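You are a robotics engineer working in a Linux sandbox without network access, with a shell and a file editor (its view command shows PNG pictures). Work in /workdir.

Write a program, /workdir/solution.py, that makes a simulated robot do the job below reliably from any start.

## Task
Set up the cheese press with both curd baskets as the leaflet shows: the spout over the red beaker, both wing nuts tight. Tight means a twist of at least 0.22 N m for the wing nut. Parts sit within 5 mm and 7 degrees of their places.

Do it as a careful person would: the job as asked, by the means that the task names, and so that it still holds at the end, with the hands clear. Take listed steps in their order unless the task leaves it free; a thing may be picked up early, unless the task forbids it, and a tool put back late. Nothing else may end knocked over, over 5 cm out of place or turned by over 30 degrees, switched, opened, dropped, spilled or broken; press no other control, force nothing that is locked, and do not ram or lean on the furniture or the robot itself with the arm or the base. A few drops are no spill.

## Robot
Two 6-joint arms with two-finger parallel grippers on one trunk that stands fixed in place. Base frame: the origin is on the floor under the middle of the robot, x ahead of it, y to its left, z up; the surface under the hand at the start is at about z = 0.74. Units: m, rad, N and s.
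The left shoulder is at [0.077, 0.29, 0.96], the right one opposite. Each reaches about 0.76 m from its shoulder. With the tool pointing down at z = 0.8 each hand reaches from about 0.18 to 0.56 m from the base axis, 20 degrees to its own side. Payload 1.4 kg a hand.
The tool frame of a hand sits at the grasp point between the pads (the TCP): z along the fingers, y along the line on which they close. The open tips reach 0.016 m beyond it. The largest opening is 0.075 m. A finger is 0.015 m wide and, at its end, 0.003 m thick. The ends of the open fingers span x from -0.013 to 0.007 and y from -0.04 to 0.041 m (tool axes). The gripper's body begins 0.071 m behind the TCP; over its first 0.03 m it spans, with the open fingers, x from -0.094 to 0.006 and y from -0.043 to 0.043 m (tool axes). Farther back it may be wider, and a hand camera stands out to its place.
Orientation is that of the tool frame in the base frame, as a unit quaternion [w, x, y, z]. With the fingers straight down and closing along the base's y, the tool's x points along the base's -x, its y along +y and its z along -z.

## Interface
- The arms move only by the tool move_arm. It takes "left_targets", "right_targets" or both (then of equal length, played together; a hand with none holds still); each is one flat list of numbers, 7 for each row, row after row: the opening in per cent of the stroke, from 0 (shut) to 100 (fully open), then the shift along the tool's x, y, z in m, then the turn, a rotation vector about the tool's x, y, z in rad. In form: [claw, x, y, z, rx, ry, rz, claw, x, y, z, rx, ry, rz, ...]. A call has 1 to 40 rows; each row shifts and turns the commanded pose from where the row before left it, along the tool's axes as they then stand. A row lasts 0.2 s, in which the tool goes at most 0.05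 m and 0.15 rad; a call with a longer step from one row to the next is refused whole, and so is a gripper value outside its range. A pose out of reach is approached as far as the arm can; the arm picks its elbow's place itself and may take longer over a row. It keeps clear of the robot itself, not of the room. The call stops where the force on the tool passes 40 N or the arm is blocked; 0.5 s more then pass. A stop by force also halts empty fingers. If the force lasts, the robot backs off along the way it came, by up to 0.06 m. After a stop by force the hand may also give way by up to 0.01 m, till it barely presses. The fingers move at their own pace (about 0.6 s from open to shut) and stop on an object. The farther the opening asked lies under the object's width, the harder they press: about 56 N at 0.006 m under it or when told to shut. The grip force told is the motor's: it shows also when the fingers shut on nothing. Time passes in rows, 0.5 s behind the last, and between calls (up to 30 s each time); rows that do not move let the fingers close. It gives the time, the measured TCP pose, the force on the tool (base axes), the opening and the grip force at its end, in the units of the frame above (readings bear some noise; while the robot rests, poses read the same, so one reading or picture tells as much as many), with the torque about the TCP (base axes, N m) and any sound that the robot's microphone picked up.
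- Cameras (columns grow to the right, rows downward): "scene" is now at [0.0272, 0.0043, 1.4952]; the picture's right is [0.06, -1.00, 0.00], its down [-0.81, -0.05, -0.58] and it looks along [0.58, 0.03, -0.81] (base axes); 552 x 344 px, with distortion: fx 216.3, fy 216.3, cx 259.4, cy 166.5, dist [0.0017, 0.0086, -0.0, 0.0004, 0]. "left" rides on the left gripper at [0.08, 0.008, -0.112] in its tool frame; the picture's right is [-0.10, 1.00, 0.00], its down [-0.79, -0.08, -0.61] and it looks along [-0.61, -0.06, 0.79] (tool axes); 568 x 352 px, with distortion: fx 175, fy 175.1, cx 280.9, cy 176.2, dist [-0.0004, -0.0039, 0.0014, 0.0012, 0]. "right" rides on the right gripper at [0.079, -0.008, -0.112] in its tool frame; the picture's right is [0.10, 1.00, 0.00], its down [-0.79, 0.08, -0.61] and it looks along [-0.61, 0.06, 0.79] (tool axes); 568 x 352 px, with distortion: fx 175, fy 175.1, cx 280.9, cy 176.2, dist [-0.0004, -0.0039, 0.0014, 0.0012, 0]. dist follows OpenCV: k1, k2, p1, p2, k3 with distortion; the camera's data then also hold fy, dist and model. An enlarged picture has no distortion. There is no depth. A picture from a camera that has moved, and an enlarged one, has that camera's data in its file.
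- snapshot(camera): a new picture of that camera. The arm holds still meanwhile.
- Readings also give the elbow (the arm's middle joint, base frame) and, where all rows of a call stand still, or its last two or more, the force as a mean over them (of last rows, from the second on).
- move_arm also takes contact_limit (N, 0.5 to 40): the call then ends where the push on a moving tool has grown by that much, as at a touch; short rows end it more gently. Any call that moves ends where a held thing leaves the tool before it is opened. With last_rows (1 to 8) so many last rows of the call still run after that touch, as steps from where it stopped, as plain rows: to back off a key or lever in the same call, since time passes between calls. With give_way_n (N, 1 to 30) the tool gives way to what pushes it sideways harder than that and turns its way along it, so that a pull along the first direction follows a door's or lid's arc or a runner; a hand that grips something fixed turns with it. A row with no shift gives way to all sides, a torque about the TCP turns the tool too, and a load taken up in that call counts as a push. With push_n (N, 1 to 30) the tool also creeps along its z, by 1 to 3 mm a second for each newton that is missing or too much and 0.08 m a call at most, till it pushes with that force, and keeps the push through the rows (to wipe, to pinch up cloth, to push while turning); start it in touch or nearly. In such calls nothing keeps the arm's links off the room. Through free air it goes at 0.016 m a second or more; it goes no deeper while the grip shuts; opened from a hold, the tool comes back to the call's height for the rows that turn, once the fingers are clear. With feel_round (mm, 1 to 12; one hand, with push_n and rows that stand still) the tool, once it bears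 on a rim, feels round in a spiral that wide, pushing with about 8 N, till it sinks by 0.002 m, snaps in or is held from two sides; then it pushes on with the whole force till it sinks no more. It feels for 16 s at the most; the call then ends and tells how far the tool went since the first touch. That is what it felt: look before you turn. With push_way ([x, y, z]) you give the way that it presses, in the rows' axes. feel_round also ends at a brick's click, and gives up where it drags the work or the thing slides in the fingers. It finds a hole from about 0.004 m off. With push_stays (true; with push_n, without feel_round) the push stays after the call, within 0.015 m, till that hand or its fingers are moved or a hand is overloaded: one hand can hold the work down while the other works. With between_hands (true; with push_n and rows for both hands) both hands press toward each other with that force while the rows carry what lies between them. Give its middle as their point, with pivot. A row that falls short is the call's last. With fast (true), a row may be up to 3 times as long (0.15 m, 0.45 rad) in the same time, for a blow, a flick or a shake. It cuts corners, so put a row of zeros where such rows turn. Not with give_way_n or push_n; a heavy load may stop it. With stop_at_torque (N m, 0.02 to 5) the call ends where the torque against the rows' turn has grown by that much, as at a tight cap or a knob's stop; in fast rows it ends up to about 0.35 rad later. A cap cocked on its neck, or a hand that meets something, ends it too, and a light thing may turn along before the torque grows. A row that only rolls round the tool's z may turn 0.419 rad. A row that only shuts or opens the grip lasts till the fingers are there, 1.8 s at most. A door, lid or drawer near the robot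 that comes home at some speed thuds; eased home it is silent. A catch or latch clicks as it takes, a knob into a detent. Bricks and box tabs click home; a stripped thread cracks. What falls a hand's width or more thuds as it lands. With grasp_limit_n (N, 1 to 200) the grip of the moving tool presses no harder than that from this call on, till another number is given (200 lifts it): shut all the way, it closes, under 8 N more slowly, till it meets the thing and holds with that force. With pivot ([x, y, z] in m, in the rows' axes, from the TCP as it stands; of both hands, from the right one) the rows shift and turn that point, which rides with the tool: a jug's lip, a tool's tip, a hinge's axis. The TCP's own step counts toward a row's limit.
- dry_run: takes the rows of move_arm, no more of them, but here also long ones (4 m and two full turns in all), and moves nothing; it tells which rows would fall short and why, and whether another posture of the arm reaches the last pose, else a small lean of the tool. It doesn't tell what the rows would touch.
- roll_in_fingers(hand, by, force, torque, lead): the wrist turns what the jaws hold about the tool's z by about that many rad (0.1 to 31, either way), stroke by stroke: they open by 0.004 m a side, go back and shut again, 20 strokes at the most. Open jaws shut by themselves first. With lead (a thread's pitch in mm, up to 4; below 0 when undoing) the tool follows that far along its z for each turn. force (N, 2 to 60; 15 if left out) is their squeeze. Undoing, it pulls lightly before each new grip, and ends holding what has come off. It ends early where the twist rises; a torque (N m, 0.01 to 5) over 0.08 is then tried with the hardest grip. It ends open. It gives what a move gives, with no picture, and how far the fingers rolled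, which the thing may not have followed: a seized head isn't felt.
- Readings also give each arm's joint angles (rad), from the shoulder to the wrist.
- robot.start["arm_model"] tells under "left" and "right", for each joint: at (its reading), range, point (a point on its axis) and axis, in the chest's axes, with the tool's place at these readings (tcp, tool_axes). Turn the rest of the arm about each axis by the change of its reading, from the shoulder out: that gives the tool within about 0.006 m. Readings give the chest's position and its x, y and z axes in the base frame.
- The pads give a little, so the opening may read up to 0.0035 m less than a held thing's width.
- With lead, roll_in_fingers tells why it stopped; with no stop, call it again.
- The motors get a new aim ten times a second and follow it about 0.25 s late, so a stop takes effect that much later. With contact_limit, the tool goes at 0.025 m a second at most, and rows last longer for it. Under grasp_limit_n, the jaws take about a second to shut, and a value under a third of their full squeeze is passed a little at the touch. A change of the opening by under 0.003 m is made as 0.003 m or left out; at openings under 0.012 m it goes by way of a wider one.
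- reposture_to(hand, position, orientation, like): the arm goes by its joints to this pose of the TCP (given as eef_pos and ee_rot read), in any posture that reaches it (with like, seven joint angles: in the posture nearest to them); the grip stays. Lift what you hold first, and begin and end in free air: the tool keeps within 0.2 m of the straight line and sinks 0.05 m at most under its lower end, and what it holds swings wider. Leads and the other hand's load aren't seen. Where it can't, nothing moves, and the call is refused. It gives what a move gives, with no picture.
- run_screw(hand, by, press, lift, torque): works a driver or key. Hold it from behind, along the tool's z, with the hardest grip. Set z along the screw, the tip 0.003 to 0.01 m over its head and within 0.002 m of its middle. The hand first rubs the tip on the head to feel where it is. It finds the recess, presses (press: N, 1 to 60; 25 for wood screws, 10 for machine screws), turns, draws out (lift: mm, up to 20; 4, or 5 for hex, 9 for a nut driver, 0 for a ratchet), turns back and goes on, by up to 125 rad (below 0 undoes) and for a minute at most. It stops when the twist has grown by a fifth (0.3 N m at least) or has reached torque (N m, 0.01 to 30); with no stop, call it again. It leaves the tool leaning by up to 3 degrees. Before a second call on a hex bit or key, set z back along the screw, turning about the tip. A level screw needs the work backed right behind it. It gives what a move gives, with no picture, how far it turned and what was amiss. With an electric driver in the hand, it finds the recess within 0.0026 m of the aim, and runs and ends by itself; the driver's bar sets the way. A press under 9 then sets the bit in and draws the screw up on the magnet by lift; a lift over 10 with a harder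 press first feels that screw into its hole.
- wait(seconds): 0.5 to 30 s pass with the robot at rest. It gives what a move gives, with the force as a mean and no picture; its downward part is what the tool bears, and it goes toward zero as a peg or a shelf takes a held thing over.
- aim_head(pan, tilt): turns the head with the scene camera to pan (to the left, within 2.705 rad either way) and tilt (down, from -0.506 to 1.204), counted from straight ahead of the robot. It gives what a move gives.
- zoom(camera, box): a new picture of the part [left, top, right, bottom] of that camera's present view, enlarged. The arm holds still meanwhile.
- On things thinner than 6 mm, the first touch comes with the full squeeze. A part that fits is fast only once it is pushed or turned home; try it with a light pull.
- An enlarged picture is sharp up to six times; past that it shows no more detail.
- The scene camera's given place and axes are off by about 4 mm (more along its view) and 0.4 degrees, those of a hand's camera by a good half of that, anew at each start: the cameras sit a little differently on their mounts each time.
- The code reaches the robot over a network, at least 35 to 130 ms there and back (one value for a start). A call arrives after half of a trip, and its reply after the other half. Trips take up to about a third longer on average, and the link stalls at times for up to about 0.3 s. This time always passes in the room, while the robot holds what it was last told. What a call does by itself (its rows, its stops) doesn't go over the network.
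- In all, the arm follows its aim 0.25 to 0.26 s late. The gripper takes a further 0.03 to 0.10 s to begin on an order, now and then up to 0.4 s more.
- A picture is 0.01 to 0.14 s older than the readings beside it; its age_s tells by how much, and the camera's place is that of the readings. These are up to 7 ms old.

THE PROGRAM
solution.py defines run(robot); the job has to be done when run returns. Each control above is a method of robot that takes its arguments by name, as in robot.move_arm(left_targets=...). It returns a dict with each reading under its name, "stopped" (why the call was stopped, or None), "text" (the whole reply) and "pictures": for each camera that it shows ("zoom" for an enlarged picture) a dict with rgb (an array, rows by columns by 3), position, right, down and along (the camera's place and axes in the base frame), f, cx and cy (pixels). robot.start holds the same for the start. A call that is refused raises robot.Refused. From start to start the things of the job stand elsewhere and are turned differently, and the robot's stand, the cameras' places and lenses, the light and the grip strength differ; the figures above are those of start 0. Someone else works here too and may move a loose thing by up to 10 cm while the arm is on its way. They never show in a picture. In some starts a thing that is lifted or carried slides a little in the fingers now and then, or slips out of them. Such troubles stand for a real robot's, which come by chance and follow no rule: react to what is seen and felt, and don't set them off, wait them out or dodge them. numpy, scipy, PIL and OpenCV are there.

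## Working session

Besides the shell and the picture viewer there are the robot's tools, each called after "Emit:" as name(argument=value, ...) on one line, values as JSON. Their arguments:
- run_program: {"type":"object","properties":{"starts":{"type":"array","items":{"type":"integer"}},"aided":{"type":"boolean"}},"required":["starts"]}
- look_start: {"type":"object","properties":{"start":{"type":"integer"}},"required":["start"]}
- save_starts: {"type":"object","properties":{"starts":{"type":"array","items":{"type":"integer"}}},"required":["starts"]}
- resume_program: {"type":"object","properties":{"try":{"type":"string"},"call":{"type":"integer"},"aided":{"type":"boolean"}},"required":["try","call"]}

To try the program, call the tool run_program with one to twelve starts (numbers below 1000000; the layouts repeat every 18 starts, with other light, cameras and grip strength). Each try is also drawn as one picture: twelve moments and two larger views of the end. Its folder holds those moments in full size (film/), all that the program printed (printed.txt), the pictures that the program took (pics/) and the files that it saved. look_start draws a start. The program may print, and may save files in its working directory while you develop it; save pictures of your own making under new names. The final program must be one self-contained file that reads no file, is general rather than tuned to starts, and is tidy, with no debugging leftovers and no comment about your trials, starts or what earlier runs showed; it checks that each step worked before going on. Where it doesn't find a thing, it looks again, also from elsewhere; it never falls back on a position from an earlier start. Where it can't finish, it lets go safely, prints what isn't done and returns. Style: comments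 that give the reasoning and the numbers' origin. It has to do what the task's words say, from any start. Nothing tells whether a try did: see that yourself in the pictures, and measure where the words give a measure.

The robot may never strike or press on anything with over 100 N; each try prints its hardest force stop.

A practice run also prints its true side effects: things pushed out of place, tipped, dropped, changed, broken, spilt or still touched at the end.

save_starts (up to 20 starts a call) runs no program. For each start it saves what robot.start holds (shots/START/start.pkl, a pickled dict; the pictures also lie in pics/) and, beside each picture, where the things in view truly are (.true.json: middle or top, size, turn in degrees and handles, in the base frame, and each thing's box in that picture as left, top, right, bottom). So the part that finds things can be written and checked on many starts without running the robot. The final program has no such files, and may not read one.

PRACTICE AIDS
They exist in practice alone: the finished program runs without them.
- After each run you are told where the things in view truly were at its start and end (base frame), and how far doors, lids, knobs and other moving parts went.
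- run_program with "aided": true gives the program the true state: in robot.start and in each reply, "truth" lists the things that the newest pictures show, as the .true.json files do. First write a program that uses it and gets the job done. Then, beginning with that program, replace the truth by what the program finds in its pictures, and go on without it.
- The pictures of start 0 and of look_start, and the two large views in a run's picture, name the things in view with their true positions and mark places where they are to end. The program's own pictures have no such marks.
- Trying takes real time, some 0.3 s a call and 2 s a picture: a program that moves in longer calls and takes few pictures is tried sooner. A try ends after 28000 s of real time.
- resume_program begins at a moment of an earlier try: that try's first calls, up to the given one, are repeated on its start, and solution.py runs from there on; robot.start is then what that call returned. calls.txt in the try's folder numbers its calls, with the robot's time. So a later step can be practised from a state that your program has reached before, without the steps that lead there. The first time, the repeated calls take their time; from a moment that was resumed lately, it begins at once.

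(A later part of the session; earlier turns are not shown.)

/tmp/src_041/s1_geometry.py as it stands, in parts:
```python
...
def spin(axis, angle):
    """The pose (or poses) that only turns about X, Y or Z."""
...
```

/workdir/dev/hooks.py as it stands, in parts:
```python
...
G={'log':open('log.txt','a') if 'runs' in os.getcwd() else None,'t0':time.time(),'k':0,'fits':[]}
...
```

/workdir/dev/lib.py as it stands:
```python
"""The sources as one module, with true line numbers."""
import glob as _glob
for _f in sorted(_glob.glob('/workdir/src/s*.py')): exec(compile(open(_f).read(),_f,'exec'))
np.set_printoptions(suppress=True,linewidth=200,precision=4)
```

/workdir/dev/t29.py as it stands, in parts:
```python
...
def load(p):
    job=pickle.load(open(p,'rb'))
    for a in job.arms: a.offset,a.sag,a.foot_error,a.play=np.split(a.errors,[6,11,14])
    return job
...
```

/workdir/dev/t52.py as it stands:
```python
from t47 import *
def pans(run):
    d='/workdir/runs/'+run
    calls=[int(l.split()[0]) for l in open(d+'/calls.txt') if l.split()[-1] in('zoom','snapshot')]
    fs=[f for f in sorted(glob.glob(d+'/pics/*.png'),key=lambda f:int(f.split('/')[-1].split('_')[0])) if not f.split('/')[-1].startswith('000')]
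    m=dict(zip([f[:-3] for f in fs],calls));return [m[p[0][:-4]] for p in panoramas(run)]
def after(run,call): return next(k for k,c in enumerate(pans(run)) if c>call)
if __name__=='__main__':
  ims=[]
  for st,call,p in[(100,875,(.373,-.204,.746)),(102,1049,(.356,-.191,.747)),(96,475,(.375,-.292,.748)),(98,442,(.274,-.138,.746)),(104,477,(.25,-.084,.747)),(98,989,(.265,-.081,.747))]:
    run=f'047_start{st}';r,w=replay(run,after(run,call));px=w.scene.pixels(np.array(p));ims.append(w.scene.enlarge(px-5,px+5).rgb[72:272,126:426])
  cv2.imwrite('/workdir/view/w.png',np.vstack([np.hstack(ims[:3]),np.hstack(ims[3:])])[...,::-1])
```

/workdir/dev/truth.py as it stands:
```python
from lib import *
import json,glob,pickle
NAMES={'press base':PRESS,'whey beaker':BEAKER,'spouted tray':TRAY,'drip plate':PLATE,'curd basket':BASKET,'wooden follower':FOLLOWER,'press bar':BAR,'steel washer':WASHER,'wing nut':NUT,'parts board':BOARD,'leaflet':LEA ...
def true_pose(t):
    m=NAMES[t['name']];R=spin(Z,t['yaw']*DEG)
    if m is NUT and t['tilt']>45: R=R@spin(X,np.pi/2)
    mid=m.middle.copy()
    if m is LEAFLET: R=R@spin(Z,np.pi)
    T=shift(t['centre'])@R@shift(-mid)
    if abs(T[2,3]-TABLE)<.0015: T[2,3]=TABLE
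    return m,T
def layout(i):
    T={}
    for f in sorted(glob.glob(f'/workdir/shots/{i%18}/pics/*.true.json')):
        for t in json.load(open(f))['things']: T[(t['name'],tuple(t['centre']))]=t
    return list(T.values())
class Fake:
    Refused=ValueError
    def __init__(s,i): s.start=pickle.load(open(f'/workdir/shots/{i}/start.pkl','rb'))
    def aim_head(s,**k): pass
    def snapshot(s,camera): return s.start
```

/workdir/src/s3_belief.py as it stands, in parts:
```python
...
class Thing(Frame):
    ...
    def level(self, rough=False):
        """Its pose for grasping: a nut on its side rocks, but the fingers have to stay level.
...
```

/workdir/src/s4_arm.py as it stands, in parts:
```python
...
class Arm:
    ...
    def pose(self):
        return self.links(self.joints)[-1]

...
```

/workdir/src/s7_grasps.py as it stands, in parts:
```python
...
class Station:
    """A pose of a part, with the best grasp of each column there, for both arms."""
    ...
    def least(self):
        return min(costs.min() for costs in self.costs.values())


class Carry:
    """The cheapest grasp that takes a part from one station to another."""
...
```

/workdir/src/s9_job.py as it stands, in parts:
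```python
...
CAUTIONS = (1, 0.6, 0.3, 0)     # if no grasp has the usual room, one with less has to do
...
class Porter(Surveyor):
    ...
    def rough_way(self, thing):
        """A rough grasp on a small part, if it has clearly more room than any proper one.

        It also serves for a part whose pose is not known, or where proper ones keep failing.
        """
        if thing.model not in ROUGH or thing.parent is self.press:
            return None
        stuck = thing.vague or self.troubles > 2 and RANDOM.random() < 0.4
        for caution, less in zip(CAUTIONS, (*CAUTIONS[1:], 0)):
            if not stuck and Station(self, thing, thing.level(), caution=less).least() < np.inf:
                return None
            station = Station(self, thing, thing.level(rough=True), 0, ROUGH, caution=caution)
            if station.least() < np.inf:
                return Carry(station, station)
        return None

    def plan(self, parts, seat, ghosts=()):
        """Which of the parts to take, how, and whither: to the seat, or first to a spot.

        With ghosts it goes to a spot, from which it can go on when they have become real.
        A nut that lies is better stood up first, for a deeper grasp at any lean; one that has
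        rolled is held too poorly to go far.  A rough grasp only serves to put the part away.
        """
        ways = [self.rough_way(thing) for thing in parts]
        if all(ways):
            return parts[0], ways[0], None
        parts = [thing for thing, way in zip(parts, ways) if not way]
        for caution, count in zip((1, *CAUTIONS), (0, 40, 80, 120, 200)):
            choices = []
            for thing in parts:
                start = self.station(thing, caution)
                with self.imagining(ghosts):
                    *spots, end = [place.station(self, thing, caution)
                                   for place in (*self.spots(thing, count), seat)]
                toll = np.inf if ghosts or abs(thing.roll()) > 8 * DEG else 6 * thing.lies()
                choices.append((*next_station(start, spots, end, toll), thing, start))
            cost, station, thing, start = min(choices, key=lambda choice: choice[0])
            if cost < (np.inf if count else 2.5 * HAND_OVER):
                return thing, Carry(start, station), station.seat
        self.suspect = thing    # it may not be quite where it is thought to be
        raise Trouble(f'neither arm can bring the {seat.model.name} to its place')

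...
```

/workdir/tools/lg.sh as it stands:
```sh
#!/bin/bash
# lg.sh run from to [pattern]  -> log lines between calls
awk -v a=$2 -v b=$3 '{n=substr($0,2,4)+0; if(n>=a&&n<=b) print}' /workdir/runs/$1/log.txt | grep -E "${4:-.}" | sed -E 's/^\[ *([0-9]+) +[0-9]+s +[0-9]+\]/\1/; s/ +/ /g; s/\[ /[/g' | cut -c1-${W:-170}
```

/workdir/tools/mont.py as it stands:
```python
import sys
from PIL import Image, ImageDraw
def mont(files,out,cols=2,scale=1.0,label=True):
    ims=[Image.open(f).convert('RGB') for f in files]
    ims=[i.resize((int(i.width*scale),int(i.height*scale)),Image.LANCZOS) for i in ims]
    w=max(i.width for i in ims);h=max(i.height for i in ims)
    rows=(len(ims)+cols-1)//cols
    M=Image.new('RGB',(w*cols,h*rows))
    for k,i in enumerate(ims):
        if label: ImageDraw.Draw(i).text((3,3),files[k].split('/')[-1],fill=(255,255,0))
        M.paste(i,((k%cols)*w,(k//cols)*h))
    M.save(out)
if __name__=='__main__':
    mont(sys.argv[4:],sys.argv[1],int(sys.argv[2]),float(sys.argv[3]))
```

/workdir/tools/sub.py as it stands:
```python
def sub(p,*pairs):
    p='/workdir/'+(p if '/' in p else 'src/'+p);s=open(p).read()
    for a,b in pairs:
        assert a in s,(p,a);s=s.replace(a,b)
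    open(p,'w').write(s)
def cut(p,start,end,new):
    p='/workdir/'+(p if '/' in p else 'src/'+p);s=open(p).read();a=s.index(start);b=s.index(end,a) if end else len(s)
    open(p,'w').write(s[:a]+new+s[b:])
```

```bash
cd /workdir; for s in 100 82; do echo == $s; W=190 tools/lg.sh 054_start$s 0 2000 ">> move wing|TROUBLE|== moved wing|grip .* -> [0-9.]+ [1-9][0-9]" | head -12; done; grep -l "true \[0.18, 0.112" runs/0*/log.txt; grep -n "def level" -A16 src/s3_belief.py; ls runs/054_start118/fits | sed -n 20,60p | tr '\n' ' '
```

```text
== 100
134 >> move wing nut [0.169 0.107 0.751] left pinch 7R cost 11.6 lean -10 tilt 90 roll -3 to AWAY
150 grip left 0.0 -> 12.5 34.4N
179 == moved wing nut off seat | est-true [-0.8 -6.5 0.6] true [0.357, 0.345, 0.748] tilt 90 yaw 111.0
194 grip left 0.0 -> 4.9 17.9N
247 grip left 0.0 -> 2.7 58.2N
286 grip left 0.0 -> 4.2 58.0N
287 !! TROUBLE the left arm was stopped in row 6 (left hand): the held thing left the tool; the commanded pose is now the measured one @ send:228 < send:180 < follow:258 < sweep:270 < glide:
330 grip left 0.0 -> 4.6 58.1N
382 grip left 0.0 -> 42.2 58.1N
436 grip right 0.0 -> 3.8 57.8N
484 grip left 0.0 -> 4.6 58.1N
527 grip left 0.0 -> 42.6 58.7N
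== 82
123 >> move wing nut [0.166 0.128 0.749] left pinch 7R cost 12.1 lean -10 tilt 90 roll 1 to AWAY
138 grip left 0.0 -> 12.6 31.4N
167 == moved wing nut off seat | est-true [-0.4 10.6 0.1] true [0.366, 0.334, 0.748] tilt 90 yaw 129.0
180 grip left 0.0 -> 4.5 17.3N
226 grip left 0.0 -> 3.3 57.5N
268 grip left 0.0 -> 4.8 57.4N
314 grip left 0.0 -> 42.3 58.1N
364 grip right 0.0 -> 3.9 57.7N
407 grip left 0.0 -> 4.8 58.1N
448 grip left 0.0 -> 42.6 58.0N
504 grip right 0.0 -> 33.3 58.1N
578 grip right 0.0 -> 21.6 21.7N
runs/031_start10/log.txt
runs/035_start10/log.txt
runs/041_start64/log.txt
runs/043_start82/log.txt
runs/046_start100/log.txt
runs/047_start100/log.txt
runs/053_start118/log.txt
runs/054_start100/log.txt
runs/054_start118/log.txt
runs/054_start82/log.txt
103:    def level(self, rough=False):
104-        """Its pose for grasping: a nut on its side rocks, but the fingers have to stay level.
105-
106-        For a rough grasp only its place counts, and it is taken as if it stood upright there.
107-        """
108-        if rough:
109-            return shift(carry(self.pose(), self.model.core) - self.model.core)
110-        return self.pose() @ spin(Z, -self.roll())
111-
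112-    def doubts(self, across, height, tipping, turning):
113-        """The covariance, in its own axes, for sigmas() about its middle in the base's axes."""
114-        pose = self.pose()
115-        spread = adjoint(inverse(pose) @ shift(carry(pose, self.model.middle))) * sigmas(
116-            across, height, tipping, turning)
117-        if self.model.round:    # its turn cannot be seen, so it is left as it is
118-            spread[5] = 0
119-        return spread @ spread.T
0162.jpg 0163.jpg 0164.jpg 0165.jpg 0166.jpg 0167.jpg 0168.jpg 0169.jpg 0170.jpg 0171.jpg 0172.jpg 0235.jpg 0242.jpg 0244.jpg 0252.jpg 0256.jpg 0257.jpg 0260.jpg 0261.jpg 0274.jpg 0277.jpg 0281.jpg 0284.jpg 0292.jpg 0297.jpg 0298.jpg 0301.jpg 0302.jpg 0311.jpg 0314.jpg 0315.jpg 0321.jpg 0323.jpg 0334.jpg 0338.jpg 0339.jpg 0341.jpg 0342.jpg 0354.jpg 0357.jpg 0358.jpg 
```

```bash
cd /workdir; for r in 046_start100 047_start100 053_start118 043_start82; do echo == $r; W=190 tools/lg.sh $r 0 400 ">> move wing|TROUBLE|== moved wing" | head -4; done; rm -f view/*; ls runs/054_start118/fits | head -22 | tr '\n' ' '; python tools/mont.py view/a.png 2 1 runs/054_start118/fits/0141.jpg runs/054_start118/fits/0145.jpg runs/054_start118/fits/0147.jpg runs/054_start118/fits/0235.jpg; cat src/s4_arm.py | sed -n 1,110p
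```

```text
== 046_start100
198 >> move wing nut [0.39 -0.213 0.748] right pinch 3 cost 8.0 lean 5 tilt 90 roll 15 to chassis [0.402 -0.289 0.748] tilt 90
243 == moved wing nut off seat [0.3 -0.3 0.7] [0.3 -0. 15.7] | est-true [-0.7 -6.3 -0. ] true [0.415, -0.282, 0.748] tilt 90 yaw 90.0
243 >> move wing nut [0.403 -0.288 0.748] right pinch 1 cost 4.3 lean -25 tilt 90 roll 16 to chassis [0.393 -0.288 0.74 ] tilt 0
279 == moved wing nut off seat [-0.3 1. -0.5] [0. 0.2 16. ] | est-true [-0.3 -8. 0. ] true [0.393, -0.281, 0.751] tilt 0 yaw 135.0
== 047_start100
130 >> move wing nut [0.168 0.113 0.751] left pinch 7R cost 11.4 lean -10 tilt 90 roll 1 to AWAY
181 == moved wing nut off seat | est-true [-0.8 -6.1 0.5] true [0.396, 0.392, 0.748] tilt 90 yaw 112.0
287 >> move wing nut [0.343 -0.144 0.749] right pinch 1 cost 6.4 lean 45 tilt 90 roll -16 to chassis [0.336 -0.118 0.74 ] tilt 0
326 == moved wing nut off seat [0.8 0.4 -0.1] [0. -0.2 -17.4] | est-true [-0.4 -6.7 0.4] true [0.336, -0.112, 0.751] tilt 0 yaw -174.0
== 053_start118
144 >> move wing nut [0.168 0.116 0.75 ] left pinch 7R cost 15.8 lean -10 tilt 91 roll 1 to AWAY
193 == moved wing nut off seat | est-true [-1.6 -3.5 0.3] true [0.384, 0.249, 0.748] tilt 90 yaw 18.0
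392 !! TROUBLE the tray does not go into its place @ set_down:457 < move:366
== 043_start82
131 !! TROUBLE neither hand gets a view @ visit:90 < seek:100 < make_sure:115 < peek:131
213 >> move wing nut [0.426 -0.289 0.748] right pinch 1 cost 4.5 lean 5 tilt 90 roll -0 to chassis [0.423 -0.289 0.748] tilt 90
245 !! TROUBLE the wing nut is not seen where it was let go @ let_go:398 < let_go:166 < set_down:356 < set_down:21 < move:299
271 >> move wing nut [0.428 -0.298 0.753] right pinch 2 cost 8.8 lean -4 tilt 119 roll -0 to chassis [0.442 -0.257 0.748] tilt 90
0009.jpg 0036.jpg 0040.jpg 0042.jpg 0049.jpg 0051.jpg 0055.jpg 0060.jpg 0064.jpg 0068.jpg 0070.jpg 0077.jpg 0081.jpg 0109.jpg 0141.jpg 0145.jpg 0147.jpg 0160.jpg 0161.jpg 0162.jpg 0163.jpg 0164.jpg # ---------------------------------------------------------------------------- arms
# Links and ranges are those of robot.start["arm_model"], counted alike for both arms, and with
# the third, fourth and fifth joint at zero when the forearm is level and the tool points down.

UPPER_ARM, FOREARM, FOREARM_KINK, WRIST_DROP, SHOULDER_OUT = 0.264, 0.245, 0.06, 0.074, 0.02
DOWN = spin(Y, np.pi)
WRIST_TO_TOOL = shift([-0.044, 0, -0.1663]) @ DOWN
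LINKS = shift([[0, 0, 0], [SHOULDER_OUT, 0, 0], [0, 0, UPPER_ARM], [FOREARM, 0, FOREARM_KINK],
               [0, 0, -WRIST_DROP], [0, 0, 0]])
AXES = (Z, Y, Y, Y, X, Z)
# The elbow is straight at -1.33.  Beyond -0.9 it gains under 1 cm of reach, but the tool jumps.
LOWEST = np.array([-2.58, -1.535, -0.9, -3.106, -1.535, -2.059])
HIGHEST = np.array([2.58, 2.059, 1.483, -0.035, 1.535, 2.059])
LEVERS = np.array([0.45, 0.45, 0.35, 0.2, 0.17, 0.08])     # the hand's way per radian, roughly
STIFFNESS = np.array([90, 90, 90, 10, 10, 10])      # N m per radian, from pressing on the table
STROKE = 0.075


def link_poses(foot, joints):
    """The six links' poses and the tool's, for one set of joint angles or many."""
    poses = [foot]
    for index, (link, axis) in enumerate(zip(LINKS, AXES)):
        poses.append(poses[-1] @ link @ spin(axis, joints[..., index]))
    return poses[1:] + [poses[-1] @ WRIST_TO_TOOL]


def joints_for(foot, tool):
    """The joint angles for tool poses; out of reach, the elbow comes out straight."""
    wrist = inverse(foot) @ tool @ inverse(WRIST_TO_TOOL)
    swing = np.arctan2(wrist[..., 1, 3], wrist[..., 0, 3])
    wrist = spin(Z, -swing) @ wrist
    pitch = np.arctan2(wrist[..., 0, 2], wrist[..., 2, 2])
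    side = -np.arcsin(np.clip(wrist[..., 1, 2], -1, 1))
    roll = heading(spin(X, -side) @ spin(Y, -pitch) @ wrist)
    out = wrist[..., 0, 3] - SHOULDER_OUT + WRIST_DROP * np.sin(pitch)
    up = wrist[..., 2, 3] + WRIST_DROP * np.cos(pitch)
    span, forearm = np.hypot(out, up), np.hypot(FOREARM, FOREARM_KINK)
    cosine = (UPPER_ARM ** 2 + span ** 2 - forearm ** 2) / (2 * UPPER_ARM * span)
    shoulder = np.arctan2(out, up) - np.arccos(np.clip(cosine, -1, 1))
    slope = np.arctan2(FOREARM_KINK, FOREARM) - np.arctan2(
        up - UPPER_ARM * np.cos(shoulder), out - UPPER_ARM * np.sin(shoulder))
    return np.stack([swing, shoulder, slope - shoulder, pitch - slope, side, roll], -1)


def leeway(joints):
    """How far the joints are from the ends of their ranges; negative beyond them."""
    return np.minimum(joints - LOWEST, HIGHEST - joints).min(-1)


def travel_cost(start, end):
    return length((end - start) * LEVERS)


def sag_pattern(joints):
    """How gravity's bending of the joints varies with the posture, for five unknown amounts."""
    slope = joints[..., 1] + joints[..., 2]
    pitch = slope + joints[..., 3]
    pattern = np.zeros(joints.shape + (5,))
    pattern[..., 1, 0] = np.sin(joints[..., 1])
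    pattern[..., 1, 1] = pattern[..., 2, 2] = np.cos(slope)
    pattern[..., 3, 3] = np.sin(pitch)
    pattern[..., 4, 4] = np.sin(joints[..., 4]) * np.cos(pitch)
    return pattern


def finger_balls():
    """Balls (x, y, z, radius) that fill the finger on the +y side when the hand is shut.

    In pictures the finger is a wedge: one edge straight at x = 7 mm, the other slanting.  Its
    inner face draws back by 3 degrees, so that the tips touch first.
    """
    balls = []
    for z in (14.5, 9, 3, -5, -14, -25, -37, -50, -62):
        radius = np.interp(z, [-55, -14, 16], [24, 6.5, 3]) / 2
        back = np.interp(z, [-56, -45, -30, -5, 16], [-94, -66, -47, -24, -8]) + radius
        count = int((7 - radius - back) / (5 + radius)) + 2
        balls += [(x, radius + (16 - z) / 19, z, radius)
                  for x in np.linspace(back, 7 - radius, count)]
    return np.array(balls) * MM


FINGER = finger_balls()
# The gripper's body, its motor, the camera's stalk and the camera, in the tool's axes.
PALM = np.array([(x, y, -80, 17) for x in (-80, -56, -32, -8) for y in (-30, 0, 30)]
                + [(-44, 0, z, 33) for z in (-110, -140)]
                + [(x, 0, -128, 9) for x in (0, 20, 40, 60)]
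                + [(89, y, -124, 17) for y in (-7, 7)]) * MM
# Wrist, forearm and upper arm, by the number of the link that they ride on.  The shoulder can
# hide things but not hit them, so its balls are apart.
LIMBS = [(3, np.array([(0, 0, -74, 40), (65, 0, -70, 42), (40, 0, -20, 38)]) * MM),
         (2, np.array([(x, 0, 55, 45) for x in (40, 90, 140, 195, 245)]) * MM),
         (1, np.array([(0, 0, z, 50) for z in (198, 264)]) * MM)]
SHOULDER = [(1, np.array([(0, 0, z, 55) for z in (0, 66, 132)]) * MM)]
# The fingertips' corners in the tool's axes, and the middle of the pads just behind them.
TIP_CORNERS = np.array([(7, 0, 16), (-8, 0, 16)]) * MM
PAD = np.array([0, 0, 9]) * MM
PLAY = np.array([1.5, 1.5, 1.5, 2.5, 2.5, 2.5]) * 1e-3   # backlash and flex, per joint
MOST_LEAD = sigmas(8, 6, 1, 1)      # friction holds the tool this far off at most


def hand_balls(width):
    finger = FINGER + [0, width / 2, 0, 0]
    return np.concatenate([finger, finger * [1, -1, 1, 1], PALM])


class Arm:
    """One arm: what its readings mean, and how to move it.

    The true joint angles are the readings plus an offset, sag and play; the foot is off too.
    All poses that go in and out are true ones.
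```

View /workdir/view/a.png

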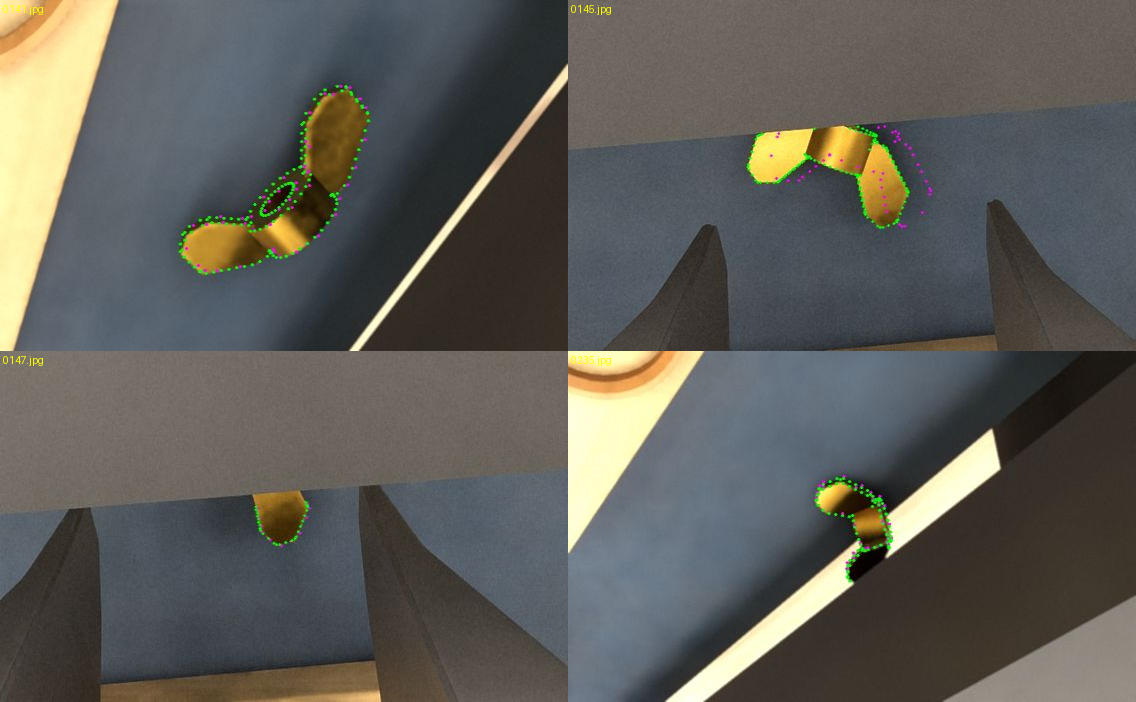

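```bash
cd /workdir; ls runs/054_start118/*.pkl | head -4; grep -n "def checkpoint" -A14 dev/hooks.py; grep -n "def resume" -A25 dev/hooks.py; sed -n 1,30p dev/t60.py; ls dev/t5*.py; sed -n 1,25p dev/t53.py
```

```text
runs/054_start118/cp0008.pkl
runs/054_start118/cp0235.pkl
runs/054_start118/cp0278.pkl
runs/054_start118/cp0316.pkl
81:def checkpoint(job,name):
82-    pickle.dump(job,open(f'{name}.pkl','wb'));say('CHECKPOINT',name,'call',job.robot.n)
83-for _cls in (Model,Pinch):
84-    def _red(self): 
85-        for k,v in vars(lib).items():
86-            if v is self: return (_get,(k,))
87-        for m,ps in PINCHES.items():
88-            ps=ps+ROUGH.get(m,[])
89-            if self in ps: return (_pinch,(m,ps.index(self)))
90-    _cls.__reduce__=_red
91-def _get(k): return getattr(lib,k)
92-def _pinch(m,i): return (PINCHES[m]+ROUGH.get(m,[]))[i]
93-def begin(robot):
94-    G['robot']=Proxy(robot);return G['robot']
95-def resume(robot,path):
95:def resume(robot,path):
96-    job=pickle.load(open(path,'rb'));n=job.robot.n;job.robot.__init__(robot);job.robot.n=n;G['robot']=job.robot
97-    for a in job.arms: a.offset,a.sag,a.foot_error,a.play=np.split(a.errors,[6,11,14])
98-    return job
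99-def which(robot): return int(os.getcwd().split('start')[-1].split('_')[0])
100-
101-def truths(job,names=('wing nut',)):
102-    r=G['robot'].snapshot(camera='scene')
103-    for t in r.get('truth',[]):
104-        if t['name'] in names: say('  TRUTH',{k:v for k,v in t.items() if k not in('box','size','name')})
105-def shot(job,name,arm,point,r=.04):
106-    ims=[]
107-    for cam in (arm.camera,job.scene):
108-        px=cam.pixels(point+r*np.r_[np.eye(3),-np.eye(3)]);ims.append(cv2.resize(cam.enlarge(px.min(0),px.max(0)).rgb,(568,352)))
109-    cv2.imwrite(f'shot_{name}.jpg',np.vstack(ims)[...,::-1])
110-def state(arm,tag=''):
111-    r=G['robot'].reading;T=arm.pose();A=arm.links(arm.aim())[-1];g=gap(T,A);R=T[:3,:3]
112-    say(tag,'pad',mm(carry(T,PAD)),'lag',md(np.r_[R@g[:3],R@g[3:]]),'F',r[arm.side+'_force'],'M',r[arm.side+'_moment'],'w',mm(arm.width),'held',mm(arm.held.pose()[:3,3]) if arm.held else '')
113-
114-def before(cls,name,fmt):
115-    f=getattr(cls,name)
116-    @functools.wraps(f)
117-    def g(self,*a,**k):
118-        say('>>',name,fmt(self,*a,**k))
119-        try: return f(self,*a,**k)
120-        except Trouble as t:
"""Collect tray pictures with fitted poses from logged runs."""
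import sys;sys.path.insert(0,'/workdir/dev')
from hooks import *
import re
from PIL import Image
G['quiet']=True
out=[]
for d in sorted(glob.glob('/workdir/runs/049_start*')+glob.glob('/workdir/runs/044_start*')):
    L=open(d+'/log.txt').read().splitlines();num=lambda l:int(l[1:5])
    a=[i for i,l in enumerate(L) if '>> move tray' in l][-1];b=[i for i,l in enumerate(L) if '== moved tray' in l][-1]
    cps=sorted(glob.glob(d+'/cp*.pkl'));n=lambda f:int(f[-8:-4])
    try:
        j0=pickle.load(open([c for c in cps if n(c)<=num(L[a])][-1],'rb'));j=pickle.load(open([c for c in cps if n(c)>=num(L[b])][0],'rb'))
    except Exception as e: print(d,e);continue
    for x in j.arms: x.offset,x.sag,x.foot_error,x.play=np.split(x.errors,[6,11,14])
    calls=[int(l.split()[0]) for l in open(d+'/calls.txt') if l.split()[-1] in('zoom','snapshot')]
    fs=[f for f in sorted(glob.glob(d+'/pics/*.png'),key=lambda f:int(f.split('/')[-1].split('_')[0])) if not f.split('/')[-1].startswith('000')]
    if len(calls)!=len(fs): print(d,len(calls),len(fs));continue
    m=dict(zip(calls,fs));stage='before';rows=[]
    for l in L[a:b]:
        if re.search(r'grip \w+ 0.0',l): stage='held'
        elif 'grip ' in l: stage='after'
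        k=re.search(r' fit (\w+) tray n=',l)
        if k and num(l) in m and m[num(l)] not in [r[0] for r in rows]: rows.append((m[num(l)],k[1],stage))
    rel=None
    for f,cn,stage in rows[::-1]:
        data=json.load(open(f[:-4]+'.json'));rgb=np.array(Image.open(f).convert('RGB'))
        cam=j.scene if cn=='scene' else j.arms[cn=='right'].camera
        if cam.arm: cam.arm.stand_at(cam.bias@camera_pose(data)@inverse(cam.mount))
        T=inverse(cam.pose())@(j0 if stage=='before' else j).all(TRAY)[0].pose()
dev/t5.py
dev/t50.py
dev/t51.py
dev/t52.py
dev/t53.py
from t52 import *
p=PINCHES[BEAKER][2];print(p.tools.shape,np.degrees(np.arccos(-p.tools[0,:,2,2])).round())
r,w=replay('047_start97',0);s=Search(w,w.scene,3)
for t in list(w.missing): s.find(t,KINDS[t.model])
w.missing.clear();w.ground=np.array([t.pose()[:3,3] for t in w.things if t.model not in(CHASSIS,LEAFLET)])
for m,xy,z in((BEAKER,(.33,.12),.022),(BASKET,(.385,.316),.048)):
  th=w.all(m)[0];old=th.pose()
  for yaw in range(0,360,45):
    th.put(None,shift([*xy,TABLE+z])@spin(Z,yaw*DEG)@spin(X,np.pi/2)@rise(-m.height/2),np.zeros((6,6)));t0=time.time()
    try:
        t,way,to=w.plan([th],w.seats[0] if m is BEAKER else Seat(m,w.press,rise(.062),14));T=th.pose()@way.tool
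        print(m.name,yaw,way.arm.side,PINCHES[m].index(way.pinch),f'cost {way.cost:.1f} lean {np.degrees(np.arccos(-T[2,2])):.0f} y-slope {np.degrees(np.arcsin(T[2,1])):.0f}',to.base.model.name,f'{np.degrees(tilt(to.pose())):.0f} {time.time()-t0:.0f}s')
    except Trouble as e: print(m.name,yaw,e,f'{time.time()-t0:.0f}s')
  th.put(None,old,np.zeros((6,6)))
```

```bash
cd /workdir; cat > dev/t65.py <<'E'
"""Which pinches exist for the nut behind the press."""
import sys;sys.path.insert(0,'/workdir/dev')
from hooks import *
G['quiet']=True
def ld(p):
    j=pickle.load(open(p,'rb'))
    for x in j.arms: x.offset,x.sag,x.foot_error,x.play=np.split(x.errors,[6,11,14])
    return j
if __name__=='__main__':
  j=ld('/workdir/runs/054_start118/cp0235.pkl');nut=min(j.all(NUT),key=lambda n:n.pose()[0,3]);print(nut.pose().round(3),j.troubles)
  j.troubles=0
  P=nut.pose();now=P.copy()
  for tag,T in (('after',now),('before',None)):
    if T is None:
        T=spin(Z,-90*DEG)@now;T[:3,3]=[.167,.1105,.748];print(T.round(3))
    nut.put(None,T,np.zeros((6,6)))
    for c in CAUTIONS:
        a=Station(j,nut,nut.level(),caution=c);b=Station(j,nut,nut.level(True),0,ROUGH,caution=c)
        print(tag,c,[[round(2*float(s.costs[arm,p].min()),1) for s,ps in((a,PINCHES),(b,ROUGH)) for p in ps[NUT]] for arm in j.arms])
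E
python dev/t65.py; sed -n 110,334p src/s4_arm.py
```

```text
[[-0.866  0.29   0.407  0.132]
 [ 0.387 -0.127  0.913  0.08 ]
 [ 0.316  0.949 -0.002  0.748]
 [ 0.     0.     0.     1.   ]] 0
after 1 [[inf, inf, inf, inf, inf, inf, inf, inf, inf, inf], [inf, inf, inf, inf, inf, inf, inf, inf, inf, inf]]
after 0.6 [[inf, inf, inf, inf, inf, inf, inf, inf, inf, inf], [inf, inf, inf, inf, inf, inf, inf, inf, inf, inf]]
after 0.3 [[inf, inf, inf, inf, inf, inf, inf, inf, inf, inf], [inf, inf, inf, inf, inf, inf, inf, inf, inf, inf]]
after 0 [[inf, inf, inf, inf, inf, inf, inf, inf, inf, inf], [inf, inf, inf, inf, inf, inf, inf, inf, inf, inf]]
[[ 0.387 -0.127  0.913  0.167]
 [ 0.866 -0.29  -0.407  0.11 ]
 [ 0.316  0.949 -0.002  0.748]
 [ 0.     0.     0.     1.   ]]
before 1 [[inf, inf, inf, inf, inf, inf, inf, inf, inf, inf], [inf, inf, inf, inf, inf, inf, inf, inf, inf, inf]]
before 0.6 [[inf, inf, inf, inf, inf, inf, inf, 12.0, 15.0, 17.5], [inf, inf, inf, inf, inf, inf, inf, inf, inf, inf]]
before 0.3 [[inf, inf, inf, inf, 10.1, 12.7, inf, 11.1, 14.1, 16.6], [inf, inf, inf, inf, inf, inf, inf, inf, inf, inf]]
before 0 [[inf, inf, inf, inf, 8.8, 11.5, 15.0, 10.8, 13.8, 16.3], [inf, inf, inf, inf, inf, inf, inf, inf, inf, inf]]
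    All poses that go in and out are true ones.
    """

    def __init__(self, robot, belief, side):
        self.robot, self.belief, self.side = robot, belief, side
        self.sign = 1 if side == 'left' else -1
        self.foot = shift([0.06, 0.3 * self.sign, 0.96])
        self.errors = np.zeros(20)
        self.offset, self.sag, self.foot_error, self.play = np.split(self.errors, [6, 11, 14])
        self.slots = belief.enrol(self, np.r_[[1 * DEG] * 3, [3.5 * DEG] * 3, [0.004] * 5,
                                              [12 * MM] * 3, PLAY])
        self.joints = None
        self.read(robot.start)
        self.command = self.reading     # the pose last commanded, in the readings' terms
        self.lead = np.zeros(6)         # a step added to the tool's aim, to make up for friction
        self.opening = self.width
        self.held = None                # the part in the fingers
        self.way = None                 # how the last part was to be taken, till the hand is clear

    @contextmanager
    def as_if_at(self, joints):
        here, self.joints = self.joints, joints
        yield
        self.joints = here

    def read(self, reply):
        w, x, y, z = reply[self.side + '_ee_rot']
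        reading = shift(reply[self.side + '_eef_pos'])
        reading[:3, :3] = Rotation.from_quat([x, y, z, w]).as_matrix()
        self.width = reply[self.side + '_width']
        self.squeeze = reply[self.side + '_grasp_force']
        self.wrench = np.r_[reply[self.side + '_force'], reply[self.side + '_moment']]
        self.stand_at(reading)

    def stand_at(self, reading):
        """Takes a new reading.  What is known of the play is lost over about a radian's travel."""
        joints = joints_for(self.foot, reading)
        if self.joints is not None:
            keep = np.exp(-length(joints - self.joints))
            self.play *= keep
            self.belief.fade(slice(self.slots.stop - 6, self.slots.stop), keep,
                             np.diag(PLAY ** 2 * (1 - keep ** 2)))
        self.reading, self.joints = reading, joints

    def bend(self, joints):
        return self.offset + self.play + sag_pattern(joints) @ self.sag

    def links(self, joints):
        return link_poses(shift(self.foot_error) @ self.foot, joints + self.bend(joints))

    def solve(self, tool):
        """The joint readings at which the tool truly has these poses."""
        joints = joints_for(shift(self.foot_error) @ self.foot, tool)
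        return joints - self.bend(joints - self.offset)

    def pose(self):
        return self.links(self.joints)[-1]

    def jacobian(self):
        screws = np.stack([adjoint(link)[:, 3 + axis]
                           for link, axis in zip(self.links(self.joints), AXES)], 1)
        jacobian = np.zeros((6, len(self.belief.cov)))
        jacobian[:, self.slots] = np.hstack([screws, screws @ sag_pattern(self.joints),
                                             np.eye(6, 3), screws])
        return jacobian

    def correct(self, step):
        self.errors += step

    def balls(self, joints, width, limbs=LIMBS):
        """Centres and radii of the balls that fill the hand and the arm."""
        links = self.links(joints)
        groups = [(links[-1], hand_balls(width))] + [(links[i], balls) for i, balls in limbs]
        return (np.concatenate([carry(pose, balls[:, :3]) for pose, balls in groups], -2),
                np.concatenate([balls[:, 3] for _, balls in groups]))

    def own_room(self, joints, width):
        """The hand's clearance from the plate and the upper arm, as the robot reckons it.

        The robot goes by its readings here, and stops short of a pose that has none.
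        """
        links, balls = link_poses(self.foot, joints), hand_balls(width)
        centres = carry(links[-1], balls[:, :3])
        plate = CHASSIS.distance(centres.reshape(-1, 3) - [0, 0, TABLE]).reshape(-1, len(balls))
        local = carry(inverse(links[1]), centres)
        upper_arm = length(local - local.clip(0, [0, 0, UPPER_ARM])) - 0.05
        return (np.minimum(plate, upper_arm) - balls[:, 3]).min(1)

    def droop(self, joints):
        """How far the soft joints yield to the weight of what the hand holds."""
        if not self.held:
            return 0
        *links, tool = self.links(joints)
        load = carry(tool @ self.held.local, self.held.model.middle)
        levers = [np.cross(link[..., :3, axis], load - link[..., :3, 3])[..., 2]
                  for link, axis in zip(links, AXES)]
        return -9.81 * self.held.model.mass * np.stack(levers, -1) / STIFFNESS

    def led(self, poses, sign=1):
        """The poses with the lead added: its shift in the base's axes, its turn in their own."""
        return shift(sign * self.lead[:3]) @ poses @ nudge(np.r_[0, 0, 0, sign * self.lead[3:]])

    def send(self, joints, **options):
        """Plays these joint readings as rows.  To be stopped or to fall short is a trouble."""
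        joints = np.asarray(joints)
        poses = self.led(link_poses(self.foot, joints - self.droop(joints))[-1])
        for first in range(0, len(poses), 40):
            part = poses[first:first + 40]
            steps = gap(np.concatenate([[self.command], part[:-1]]), part)
            rows = np.insert(steps, 0, 100 * np.clip(self.opening / STROKE, 0, 1), 1)
            reply = self.robot.move_arm(**{self.side + '_targets': rows.ravel().tolist()},
                                        **options)
            self.command = part[-1]
            self.read(reply)
            stop = reply['stopped'] or 'out of reach' in reply['text'] and 'short of its aim'
            if stop:
                self.start_afresh(reply)
                kind = Slip if 'left the tool' in stop else Trouble
                raise kind(f'the {self.side} arm was {stop}')

    def start_afresh(self, reply):
        """After a stop the rows count on from where the tool is.

        A call that only fell short does not tell where its command has ended, so that is set.
        """
        self.command = self.reading
        self.lead[:] = 0
        if not reply['stopped'] and leeway(self.joints) > 0.01:
            with suppress(self.robot.Refused):
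                self.read(self.robot.reposture_to(hand=self.side,
                                                  position=reply[self.side + '_eef_pos'],
                                                  orientation=reply[self.side + '_ee_rot'],
                                                  like=reply[self.side + '_joint angles']))

    def aim(self):
        """The joint readings that were last asked for."""
        joints = joints_for(self.foot, self.led(self.command, -1))
        return joints + self.droop(joints + self.droop(joints))

    def follow(self, path, stride):
        """Moves through joint readings, with at most stride (one value a leg) to a row."""
        path = np.concatenate([[self.aim()], path])
        tools = link_poses(self.foot, path)[-1]
        legs = gap(tools[:-1], tools[1:])
        rows = np.maximum(length(legs[:, :3]) / stride, length(legs[:, 3:]) / np.minimum(
            0.12, 10 * np.asarray(stride)))
        clock = np.r_[0, np.cumsum(rows + 1e-9)]
        ticks = np.linspace(0, clock[-1], int(clock[-1]) + 2)[1:]
        self.send(np.stack([np.interp(ticks, clock, angles) for angles in path.T], 1))

    def reach(self, tools):
        """Like solve, for poses that the arm is to take now."""
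        joints = self.solve(tools)
        lowest = LOWEST - [0, 0, 0.25, 0, 0, 0]     # the elbow itself can go straighter
        if np.any(joints < lowest - 0.02) or np.any(joints > HIGHEST + 0.02):
            raise Trouble(f'the {self.side} arm cannot reach that far')
        return joints

    def sweep(self, tools, stride):
        """Moves the tool through these poses."""
        self.follow(self.reach(tools), stride)

    def glide(self, tool, stride=8 * MM):
        """Moves the tool in a straight line."""
        start = self.links(self.aim())[-1]
        step = gap(start, tool)
        count = int(length(step[:3]) / 0.01 + length(step[3:]) / 0.05) + 1
        self.sweep(start @ nudge(np.outer(np.arange(1, count + 1) / count, step)), stride)

    def miss(self, tool, point):
        """From where the point (tool axes) is to where it would be with the tool at this pose."""
        return carry(tool, point) - carry(self.pose(), point)

    def steer(self, tool, point, onward=0.0, free=False):
        """One step of aiming past friction: takes up most of the miss.

        Except in free air the height is left alone, so that the aim does not wind up against
        what bears the tool.
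        """
        level = rise(0 if free else self.miss(tool, point)[2]) @ self.pose()
        self.lead += 0.7 * np.r_[(tool - level)[:3, 3], gap(level, tool)[3:]]
        self.lead = self.lead.clip(-MOST_LEAD, MOST_LEAD)
        self.send([self.solve(rise(onward) @ tool)])

    def settle(self, tool, point=PAD, within=0.5 * MM, tries=6):
        """Moves to the pose and steers till the point is over its place, at about its height."""
        self.glide(tool)
        for _ in range(tries):
            miss, turn = self.miss(tool, point), length(gap(self.pose(), tool)[3:])
            off_height = abs(miss[2]) > within + 1.5 * MM
            if length(miss[:2]) < within and turn < 15 * within and not off_height:
                break
            self.steer(tool, point, free=off_height)
        if length(self.miss(tool, point)) > 12 * MM:    # friction alone leaves under 10 mm
            raise Trouble(f'something holds the {self.side} hand back')

    def lower(self, tool, point=PAD, stride=3 * MM, push=4 * MM, guided=False):
        """Sinks to the pose unless something bears the tool first; returns the height left.

        The tool is steered on the way, unless the work itself guides it.  It is borne when it
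        stalls although the aim has gone on by push (0.75 N a millimetre) beyond the 3 mm that
        friction lets it trail.  From rest, friction may hold it for 8 mm more.
        """
        aim = carry(self.links(self.aim())[-1], point)[2] - carry(tool, point)[2]
        above = -self.miss(tool, point)[2]
        stalled = 0 if guided else -8 * MM
        while above > 0.5 * MM and (stalled < push or above - aim < 3 * MM + push):
            step = np.clip(above, 1.5 * MM, stride)
            if guided:
                self.send([self.solve(rise(aim - step) @ tool)])
            else:
                self.steer(rise(aim) @ tool, point, -step)
            aim, before, above = aim - step, above, -self.miss(tool, point)[2]
            stalled = stalled + step if before - above < 0.4 * step else 0
        return above

    def grip(self, opening, **options):
        """Opens or shuts the fingers where they are, and waits for them."""
        self.opening = opening
        try:
            self.send([self.aim()] * 2, **options)
        except Trouble:     # the call has ended early, but the arm is at ease now
            self.send([self.aim()] * 2, **options)
```

```bash
cd /workdir; python - <<'E'
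import sys; sys.path.insert(0,'tools')
from sub import *
cut('s9_job.py','''        stuck = thing.vague or''','''    def plan(self, parts''','''        stuck, ways = thing.vague or self.troubles > 2 and RANDOM.random() < 0.4, []
        for caution, less in zip(CAUTIONS, (*CAUTIONS[1:], 0)):
            if not (stuck or ways) and Station(self, thing, thing.level(),
                                               caution=less).least() < np.inf:
                return None
            # A shallow pinch may squeeze the part out, so a deep one with less room competes.
            station = Station(self, thing, thing.level(rough=True), 6 * (1 - caution), ROUGH,
                              caution=caution)
            if station.least() < np.inf:
                ways.append(Carry(station, station))
        return min(ways, key=lambda way: way.cost, default=None)

''')
E
for s in 126 92; do echo == $s; W=170 tools/lg.sh 054_start$s 0 330 "find .*tray|peek|TROUBLE|match|travel" | sed -n 14,60p | grep -v "0.09. -0.59\|0.[01]0. 0.59\|0.1 -0.59" | cut -c1-150; done
```

```text
== 126
60 travel right to [0.322 0.062 1.052] q [1.18 0.3 -0.19 -0.7 -0.55 0.46]
62 travel right to [0.081 -0.604 1.069] q [-1.5 -0.01 -0.09 -0.31 -0. -0. ]
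75 find scene tray MISSING [[0.472, -0.045, 0.744], [1.066, 0.646, 0.744], [-0.045, 0.666, 0.744], [0.575, -0.711, 0.744]]
75 >> peek tray
76 travel left to [0.348 0.137 0.96 ] q [-0.67 0.07 0.26 -0.5 -0.02 -1.49]
86 find left tray MISSING [[0.491, -0.627, 0.744], [0.472, -0.09, 0.744], [0.782, -1.267, 0.744], [0.427, -1.364, 0.744]]
87 travel left to [0.085 0.6 1.065] q [1.5 -0. -0.09 -0.3 0. -0. ]
88 travel right to [0.268 -0.119 0.932] q [0.86 0.05 0.4 -0.38 0.02 1.71]
96 find right tray MISSING [[0.194, -0.026, 0.744], [0.414, -0.071, 0.744], [0.155, -0.504, 0.744], [0.44, 0.006, 0.744]]
97 travel right to [0.08 -0.602 1.069] q [-1.5 -0. -0.1 -0.3 0. 0. ]
98 travel left to [0.199 0.535 0.958] q [0.86 0.31 0.06 -0.14 0.09 -0.89]
106 find left tray MISSING [[0.252, -0.11, 0.744], [0.465, -0.058, 0.744], [0.42, -0.123, 0.744], [0.259, -0.317, 0.744]]
108 travel left to [0.316 -0.129 0.893] q [-1.04 0.94 -0.81 -0.2 -0.29 -1.62]
118 find left tray MISSING [[0.226, -0.052, 0.744], [0.297, -0.343, 0.744], [0.22, -0.317, 0.744], [0.381, -0.336, 0.744]]
119 travel left to [0.088 0.601 1.065] q [1.49 0. -0.1 -0.3 -0. 0. ]
120 travel right to [0.259 -0.398 0.925] q [-0.51 0.08 0.42 -0.43 0.04 -0.06]
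128 find right tray MISSING [[0.446, -0.013, 0.744], [0.491, -0.078, 0.744], [0.336, -0.31, 0.744], [0.297, -0.019, 0.744]]
129 travel right to [0.405 -0.19 0.966] q [0.38 0.4 -0.18 -0.29 -0.01 0.7 ]
136 find right tray MISSING [[0.44, -0.026, 0.744], [0.44, -0.304, 0.744], [0.472, -0.097, 0.744]]
137 travel right to [0.082 -0.603 1.068] q [-1.5 -0. -0.09 -0.31 -0. 0. ]
139 travel left to [0.285 0.153 0.898] q [-0.64 -0.1 0.67 -0.67 -0.21 -1.8 ]
149 find left tray MISSING [[0.44, -0.556, 0.744], [0.44, -0.09, 0.744], [0.22, -0.562, 0.744], [0.304, -0.556, 0.744]]
150 travel left to [0.088 0.599 1.068] q [1.49 -0.01 -0.1 -0.3 0. 0. ]
151 travel right to [0.451 -0.507 0.936] q [-0.59 0.7 -0.53 -0.26 -0. -1.14]
159 find right tray MISSING [[0.401, -0.717, 0.744], [0.31, -0.549, 0.744], [0.653, -0.543, 0.744], [0.071, -0.491, 0.744]]
160 travel right to [0.08 -0.604 1.068] q [-1.5 0. -0.1 -0.3 -0. 0. ]
161 travel left to [0.471 0.465 0.91 ] q [0.47 0.83 -0.65 -0.22 -0.04 0.8 ]
171 find left tray MISSING [[0.22, 0.86, 0.744], [1.047, 0.556, 0.744], [0.213, 0.957, 0.744], [0.233, 1.17, 0.744]]
172 travel left to [0.087 0.599 1.068] q [1.49 -0. -0.1 -0.3 -0. 0.01]
173 travel right to [0.114 -0.606 0.852] q [-1.21 0.61 0.07 -0.39 -0.13 1.08]
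183 find right tray MISSING [[0.478, 0.032, 0.744], [0.278, 0.019, 0.744], [0.485, -0.045, 0.744], [0.944, -0.039, 0.744]]
183 !! TROUBLE a tray is not found @ peek:160
184 travel right to [0.081 -0.605 1.066] q [-1.5 0. -0.09 -0.31 -0. 0. ]
200 find scene tray MISSING [[0.465, -0.039, 0.744], [1.066, 0.646, 0.744], [-0.045, 0.666, 0.744], [0.575, -0.711, 0.744]]
200 >> peek tray
201 travel right to [0.222 0.017 0.943] q [1.08 0.09 0.3 -0.62 0.3 1.68]
209 find right tray [0.253 -0.066 0.74 ] tilt 0 | est-true [-3.5 3.9 0.4] true [0.246, -0.07, 0.749] tilt 0 yaw -87.0
214 travel right to [0.254 -0.08 0.85 ] q [0.69 0.12 0.66 -0.82 0.01 -1.9 ]
217 match right tray 1 poses True tilt 1 | est-true [-2.7 2.7 0.8] true [0.246, -0.07, 0.749] tilt 0 yaw -87.0
218 travel right to [0.082 -0.606 1.067] q [-1.49 0.01 -0.1 -0.31 -0.01 -0.01]
249 >> peek beaker
250 travel left to [0.275 0.39 0.939] q [0.35 0.21 0.25 -0.27 0. -0.16]
266 travel left to [0.084 0.601 1.065] q [1.5 0.01 -0.1 -0.3 0. -0. ]
267 travel right to [0.244 0.114 0.854] q [1.1 0.7 -0.21 -0.71 -0.01 -0.63]
268 match right beaker 1 poses True tilt 1 | est-true [-3.3 5.5 3.3] true [0.192, 0.127, 0.756] tilt 0 yaw -53.0
269 travel right to [0.416 -0.15 0.847] q [0.42 0.34 0.4 -1.09 -0.26 -0.92]
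270 match right washer 1 poses True tilt 1 | est-true [-3.7 3.5 0.1] true [0.387, -0.204, 0.757] tilt 0 yaw -102.0
== 92
67 travel right to [0.351 0.084 1.074] q [1.04 0.57 -0.79 -0.27 -0.13 0.95]
69 travel right to [0.08 -0.606 1.068] q [-1.5 0.01 -0.1 -0.3 -0.01 -0. ]
82 find scene tray MISSING [[0.42, -0.026, 0.744], [0.265, -0.058, 0.744], [0.491, -0.058, 0.744], [0.187, -0.045, 0.744]]
82 >> peek tray
83 travel right to [0.212 -0.016 0.928] q [1.1 0.1 0.34 -0.48 0.21 1.95]
88 find right tray MISSING [[0.233, -0.039, 0.744]]
89 travel right to [0.297 -0.128 0.848] q [0.47 -0.11 1.01 -1.43 0.49 0.99]
97 find right tray MISSING [[0.452, -0.006, 0.744], [0.239, -0.045, 0.744], [0.265, 0.026, 0.744], [0.381, 0.019, 0.744]]
98 travel right to [0.081 -0.603 1.068] q [-1.49 -0. -0.09 -0.31 0. -0. ]
99 travel left to [0.238 0.482 0.898] q [0.55 0.27 0.33 -0.3 0.04 -1.22]
107 find left tray MISSING [[0.982, 0.375, 0.744], [0.129, 0.459, 0.744], [0.982, 0.543, 0.744], [0.355, -0.459, 0.744]]
108 travel left to [0.061 0.631 1.073] q [1.5 0.01 -0.1 -0.3 0. -0.01]
109 travel right to [0.152 -0.51 0.913] q [-1.38 0.06 0.49 -0.45 0.09 -1.08]
115 find right tray MISSING [[0.129, -0.472, 0.744], [0.278, -0.491, 0.744]]
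116 travel right to [0.309 -0.34 0.861] q [-0.22 -0.07 0.8 -0.89 -0.18 -1.36]
124 find right tray MISSING [[0.278, -0.666, 0.744], [0.595, -0.536, 0.744], [0.362, -0.666, 0.744], [0.09, -0.562, 0.744]]
125 travel right to [0.364 -0.053 0.947] q [0.64 0.19 0.19 -0.84 0.2 0.44]
133 find right tray MISSING [[0.44, -0.032, 0.744], [0.265, -0.052, 0.744], [0.233, 0.019, 0.744], [0.433, 0.045, 0.744]]
134 travel right to [0.079 -0.604 1.067] q [-1.5 0. -0.09 -0.3 0.01 0. ]
135 travel left to [0.099 0.669 0.865] q [1.31 0.54 0.03 -0.49 0. -0.93]
145 find left tray MISSING [[0.355, 0.795, 0.744], [0.957, 0.368, 0.744], [0.136, 0.698, 0.744], [0.265, 0.801, 0.744]]
146 travel left to [0.4 0.531 0.969] q [0.48 0.53 -0.39 -0.13 -0.06 -1.64]
156 find left tray MISSING [[1.015, 0.64, 0.744], [0.136, 0.498, 0.744], [0.136, 0.401, 0.744], [1.002, 0.343, 0.744]]
157 travel left to [0.377 0.26 0.888] q [-0.22 0.32 0.25 -0.56 -0.05 -1.03]
164 find left tray MISSING [[0.42, -0.084, 0.744], [0.433, 0.0, 0.744], [0.491, -0.052, 0.744]]
165 travel left to [0.06 0.632 1.075] q [1.5 0.01 -0.11 -0.29 -0. -0.01]
166 travel right to [0.156 -0.546 0.889] q [-1.07 0.34 0.27 -0.39 0.03 1.03]
174 find right tray [0.243 -0.048 0.74 ] tilt 1 | est-true [6.7 14.2 0.1] true [0.239, -0.052, 0.749] tilt 0 yaw -98.0
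176 travel right to [0.081 -0.603 1.067] q [-1.5 -0. -0.09 -0.3 -0. -0. ]
177 travel left to [0.276 -0.039 0.844] q [-0.9 0.76 -0.26 -0.43 -0.01 0.74]
180 match left tray 1 poses False tilt 1 | est-true [6.7 14.2 0.1] true [0.239, -0.052, 0.749] tilt 0 yaw -98.0
180 !! TROUBLE a tray is not found @ peek:160
181 travel left to [0.061 0.63 1.072] q [1.5 -0. -0.09 -0.31 0. -0. ]
197 find scene tray MISSING [[0.446, -0.045, 0.744], [0.265, -0.058, 0.744], [0.187, -0.045, 0.744], [0.394, 0.013, 0.744]]
197 >> peek tray
198 travel right to [0.24 -0.059 0.905] q [1.04 0.07 0.48 -0.58 0.06 1.84]
204 find right tray [0.245 -0.048 0.74 ] tilt 0 | est-true [-3.8 5.8 0.1] true [0.239, -0.052, 0.749] tilt 0 yaw -98.0
206 travel right to [0.304 -0.044 0.857] q [0.81 0.67 -0.12 -0.43 0.02 0.14]
209 match right tray 1 poses True tilt 1 | est-true [-1.9 2.9 0.1] true [0.239, -0.052, 0.749] tilt 0 yaw -98.0
210 travel right to [0.078 -0.605 1.069] q [-1.5 0.01 -0.12 -0.29 -0. 0.01]
233 >> peek wing nut
234 travel right to [0.259 -0.059 0.892] q [0.95 0.21 0.36 -0.64 0.11 1.09]
240 travel right to [0.189 0.075 0.907] q [1.32 0.59 -0.23 -0.37 0.02 0.88]
243 match right wing nut 1 poses True tilt 89 | est-true [-4. 6.9 0.6] true [0.187, 0.05, 0.748] tilt 90 yaw 147.0
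254 travel right to [0.078 -0.604 1.068] q [-1.5 0. -0.1 -0.3 0. 0.01]
255 travel left to [0.385 0.314 0.992] q [0.19 0.12 0.1 -0.34 -0.59 -1.32]
257 travel left to [0.324 0.051 1.014] q [-0.74 0.24 -0.15 -0.17 0.27 1.75]
```

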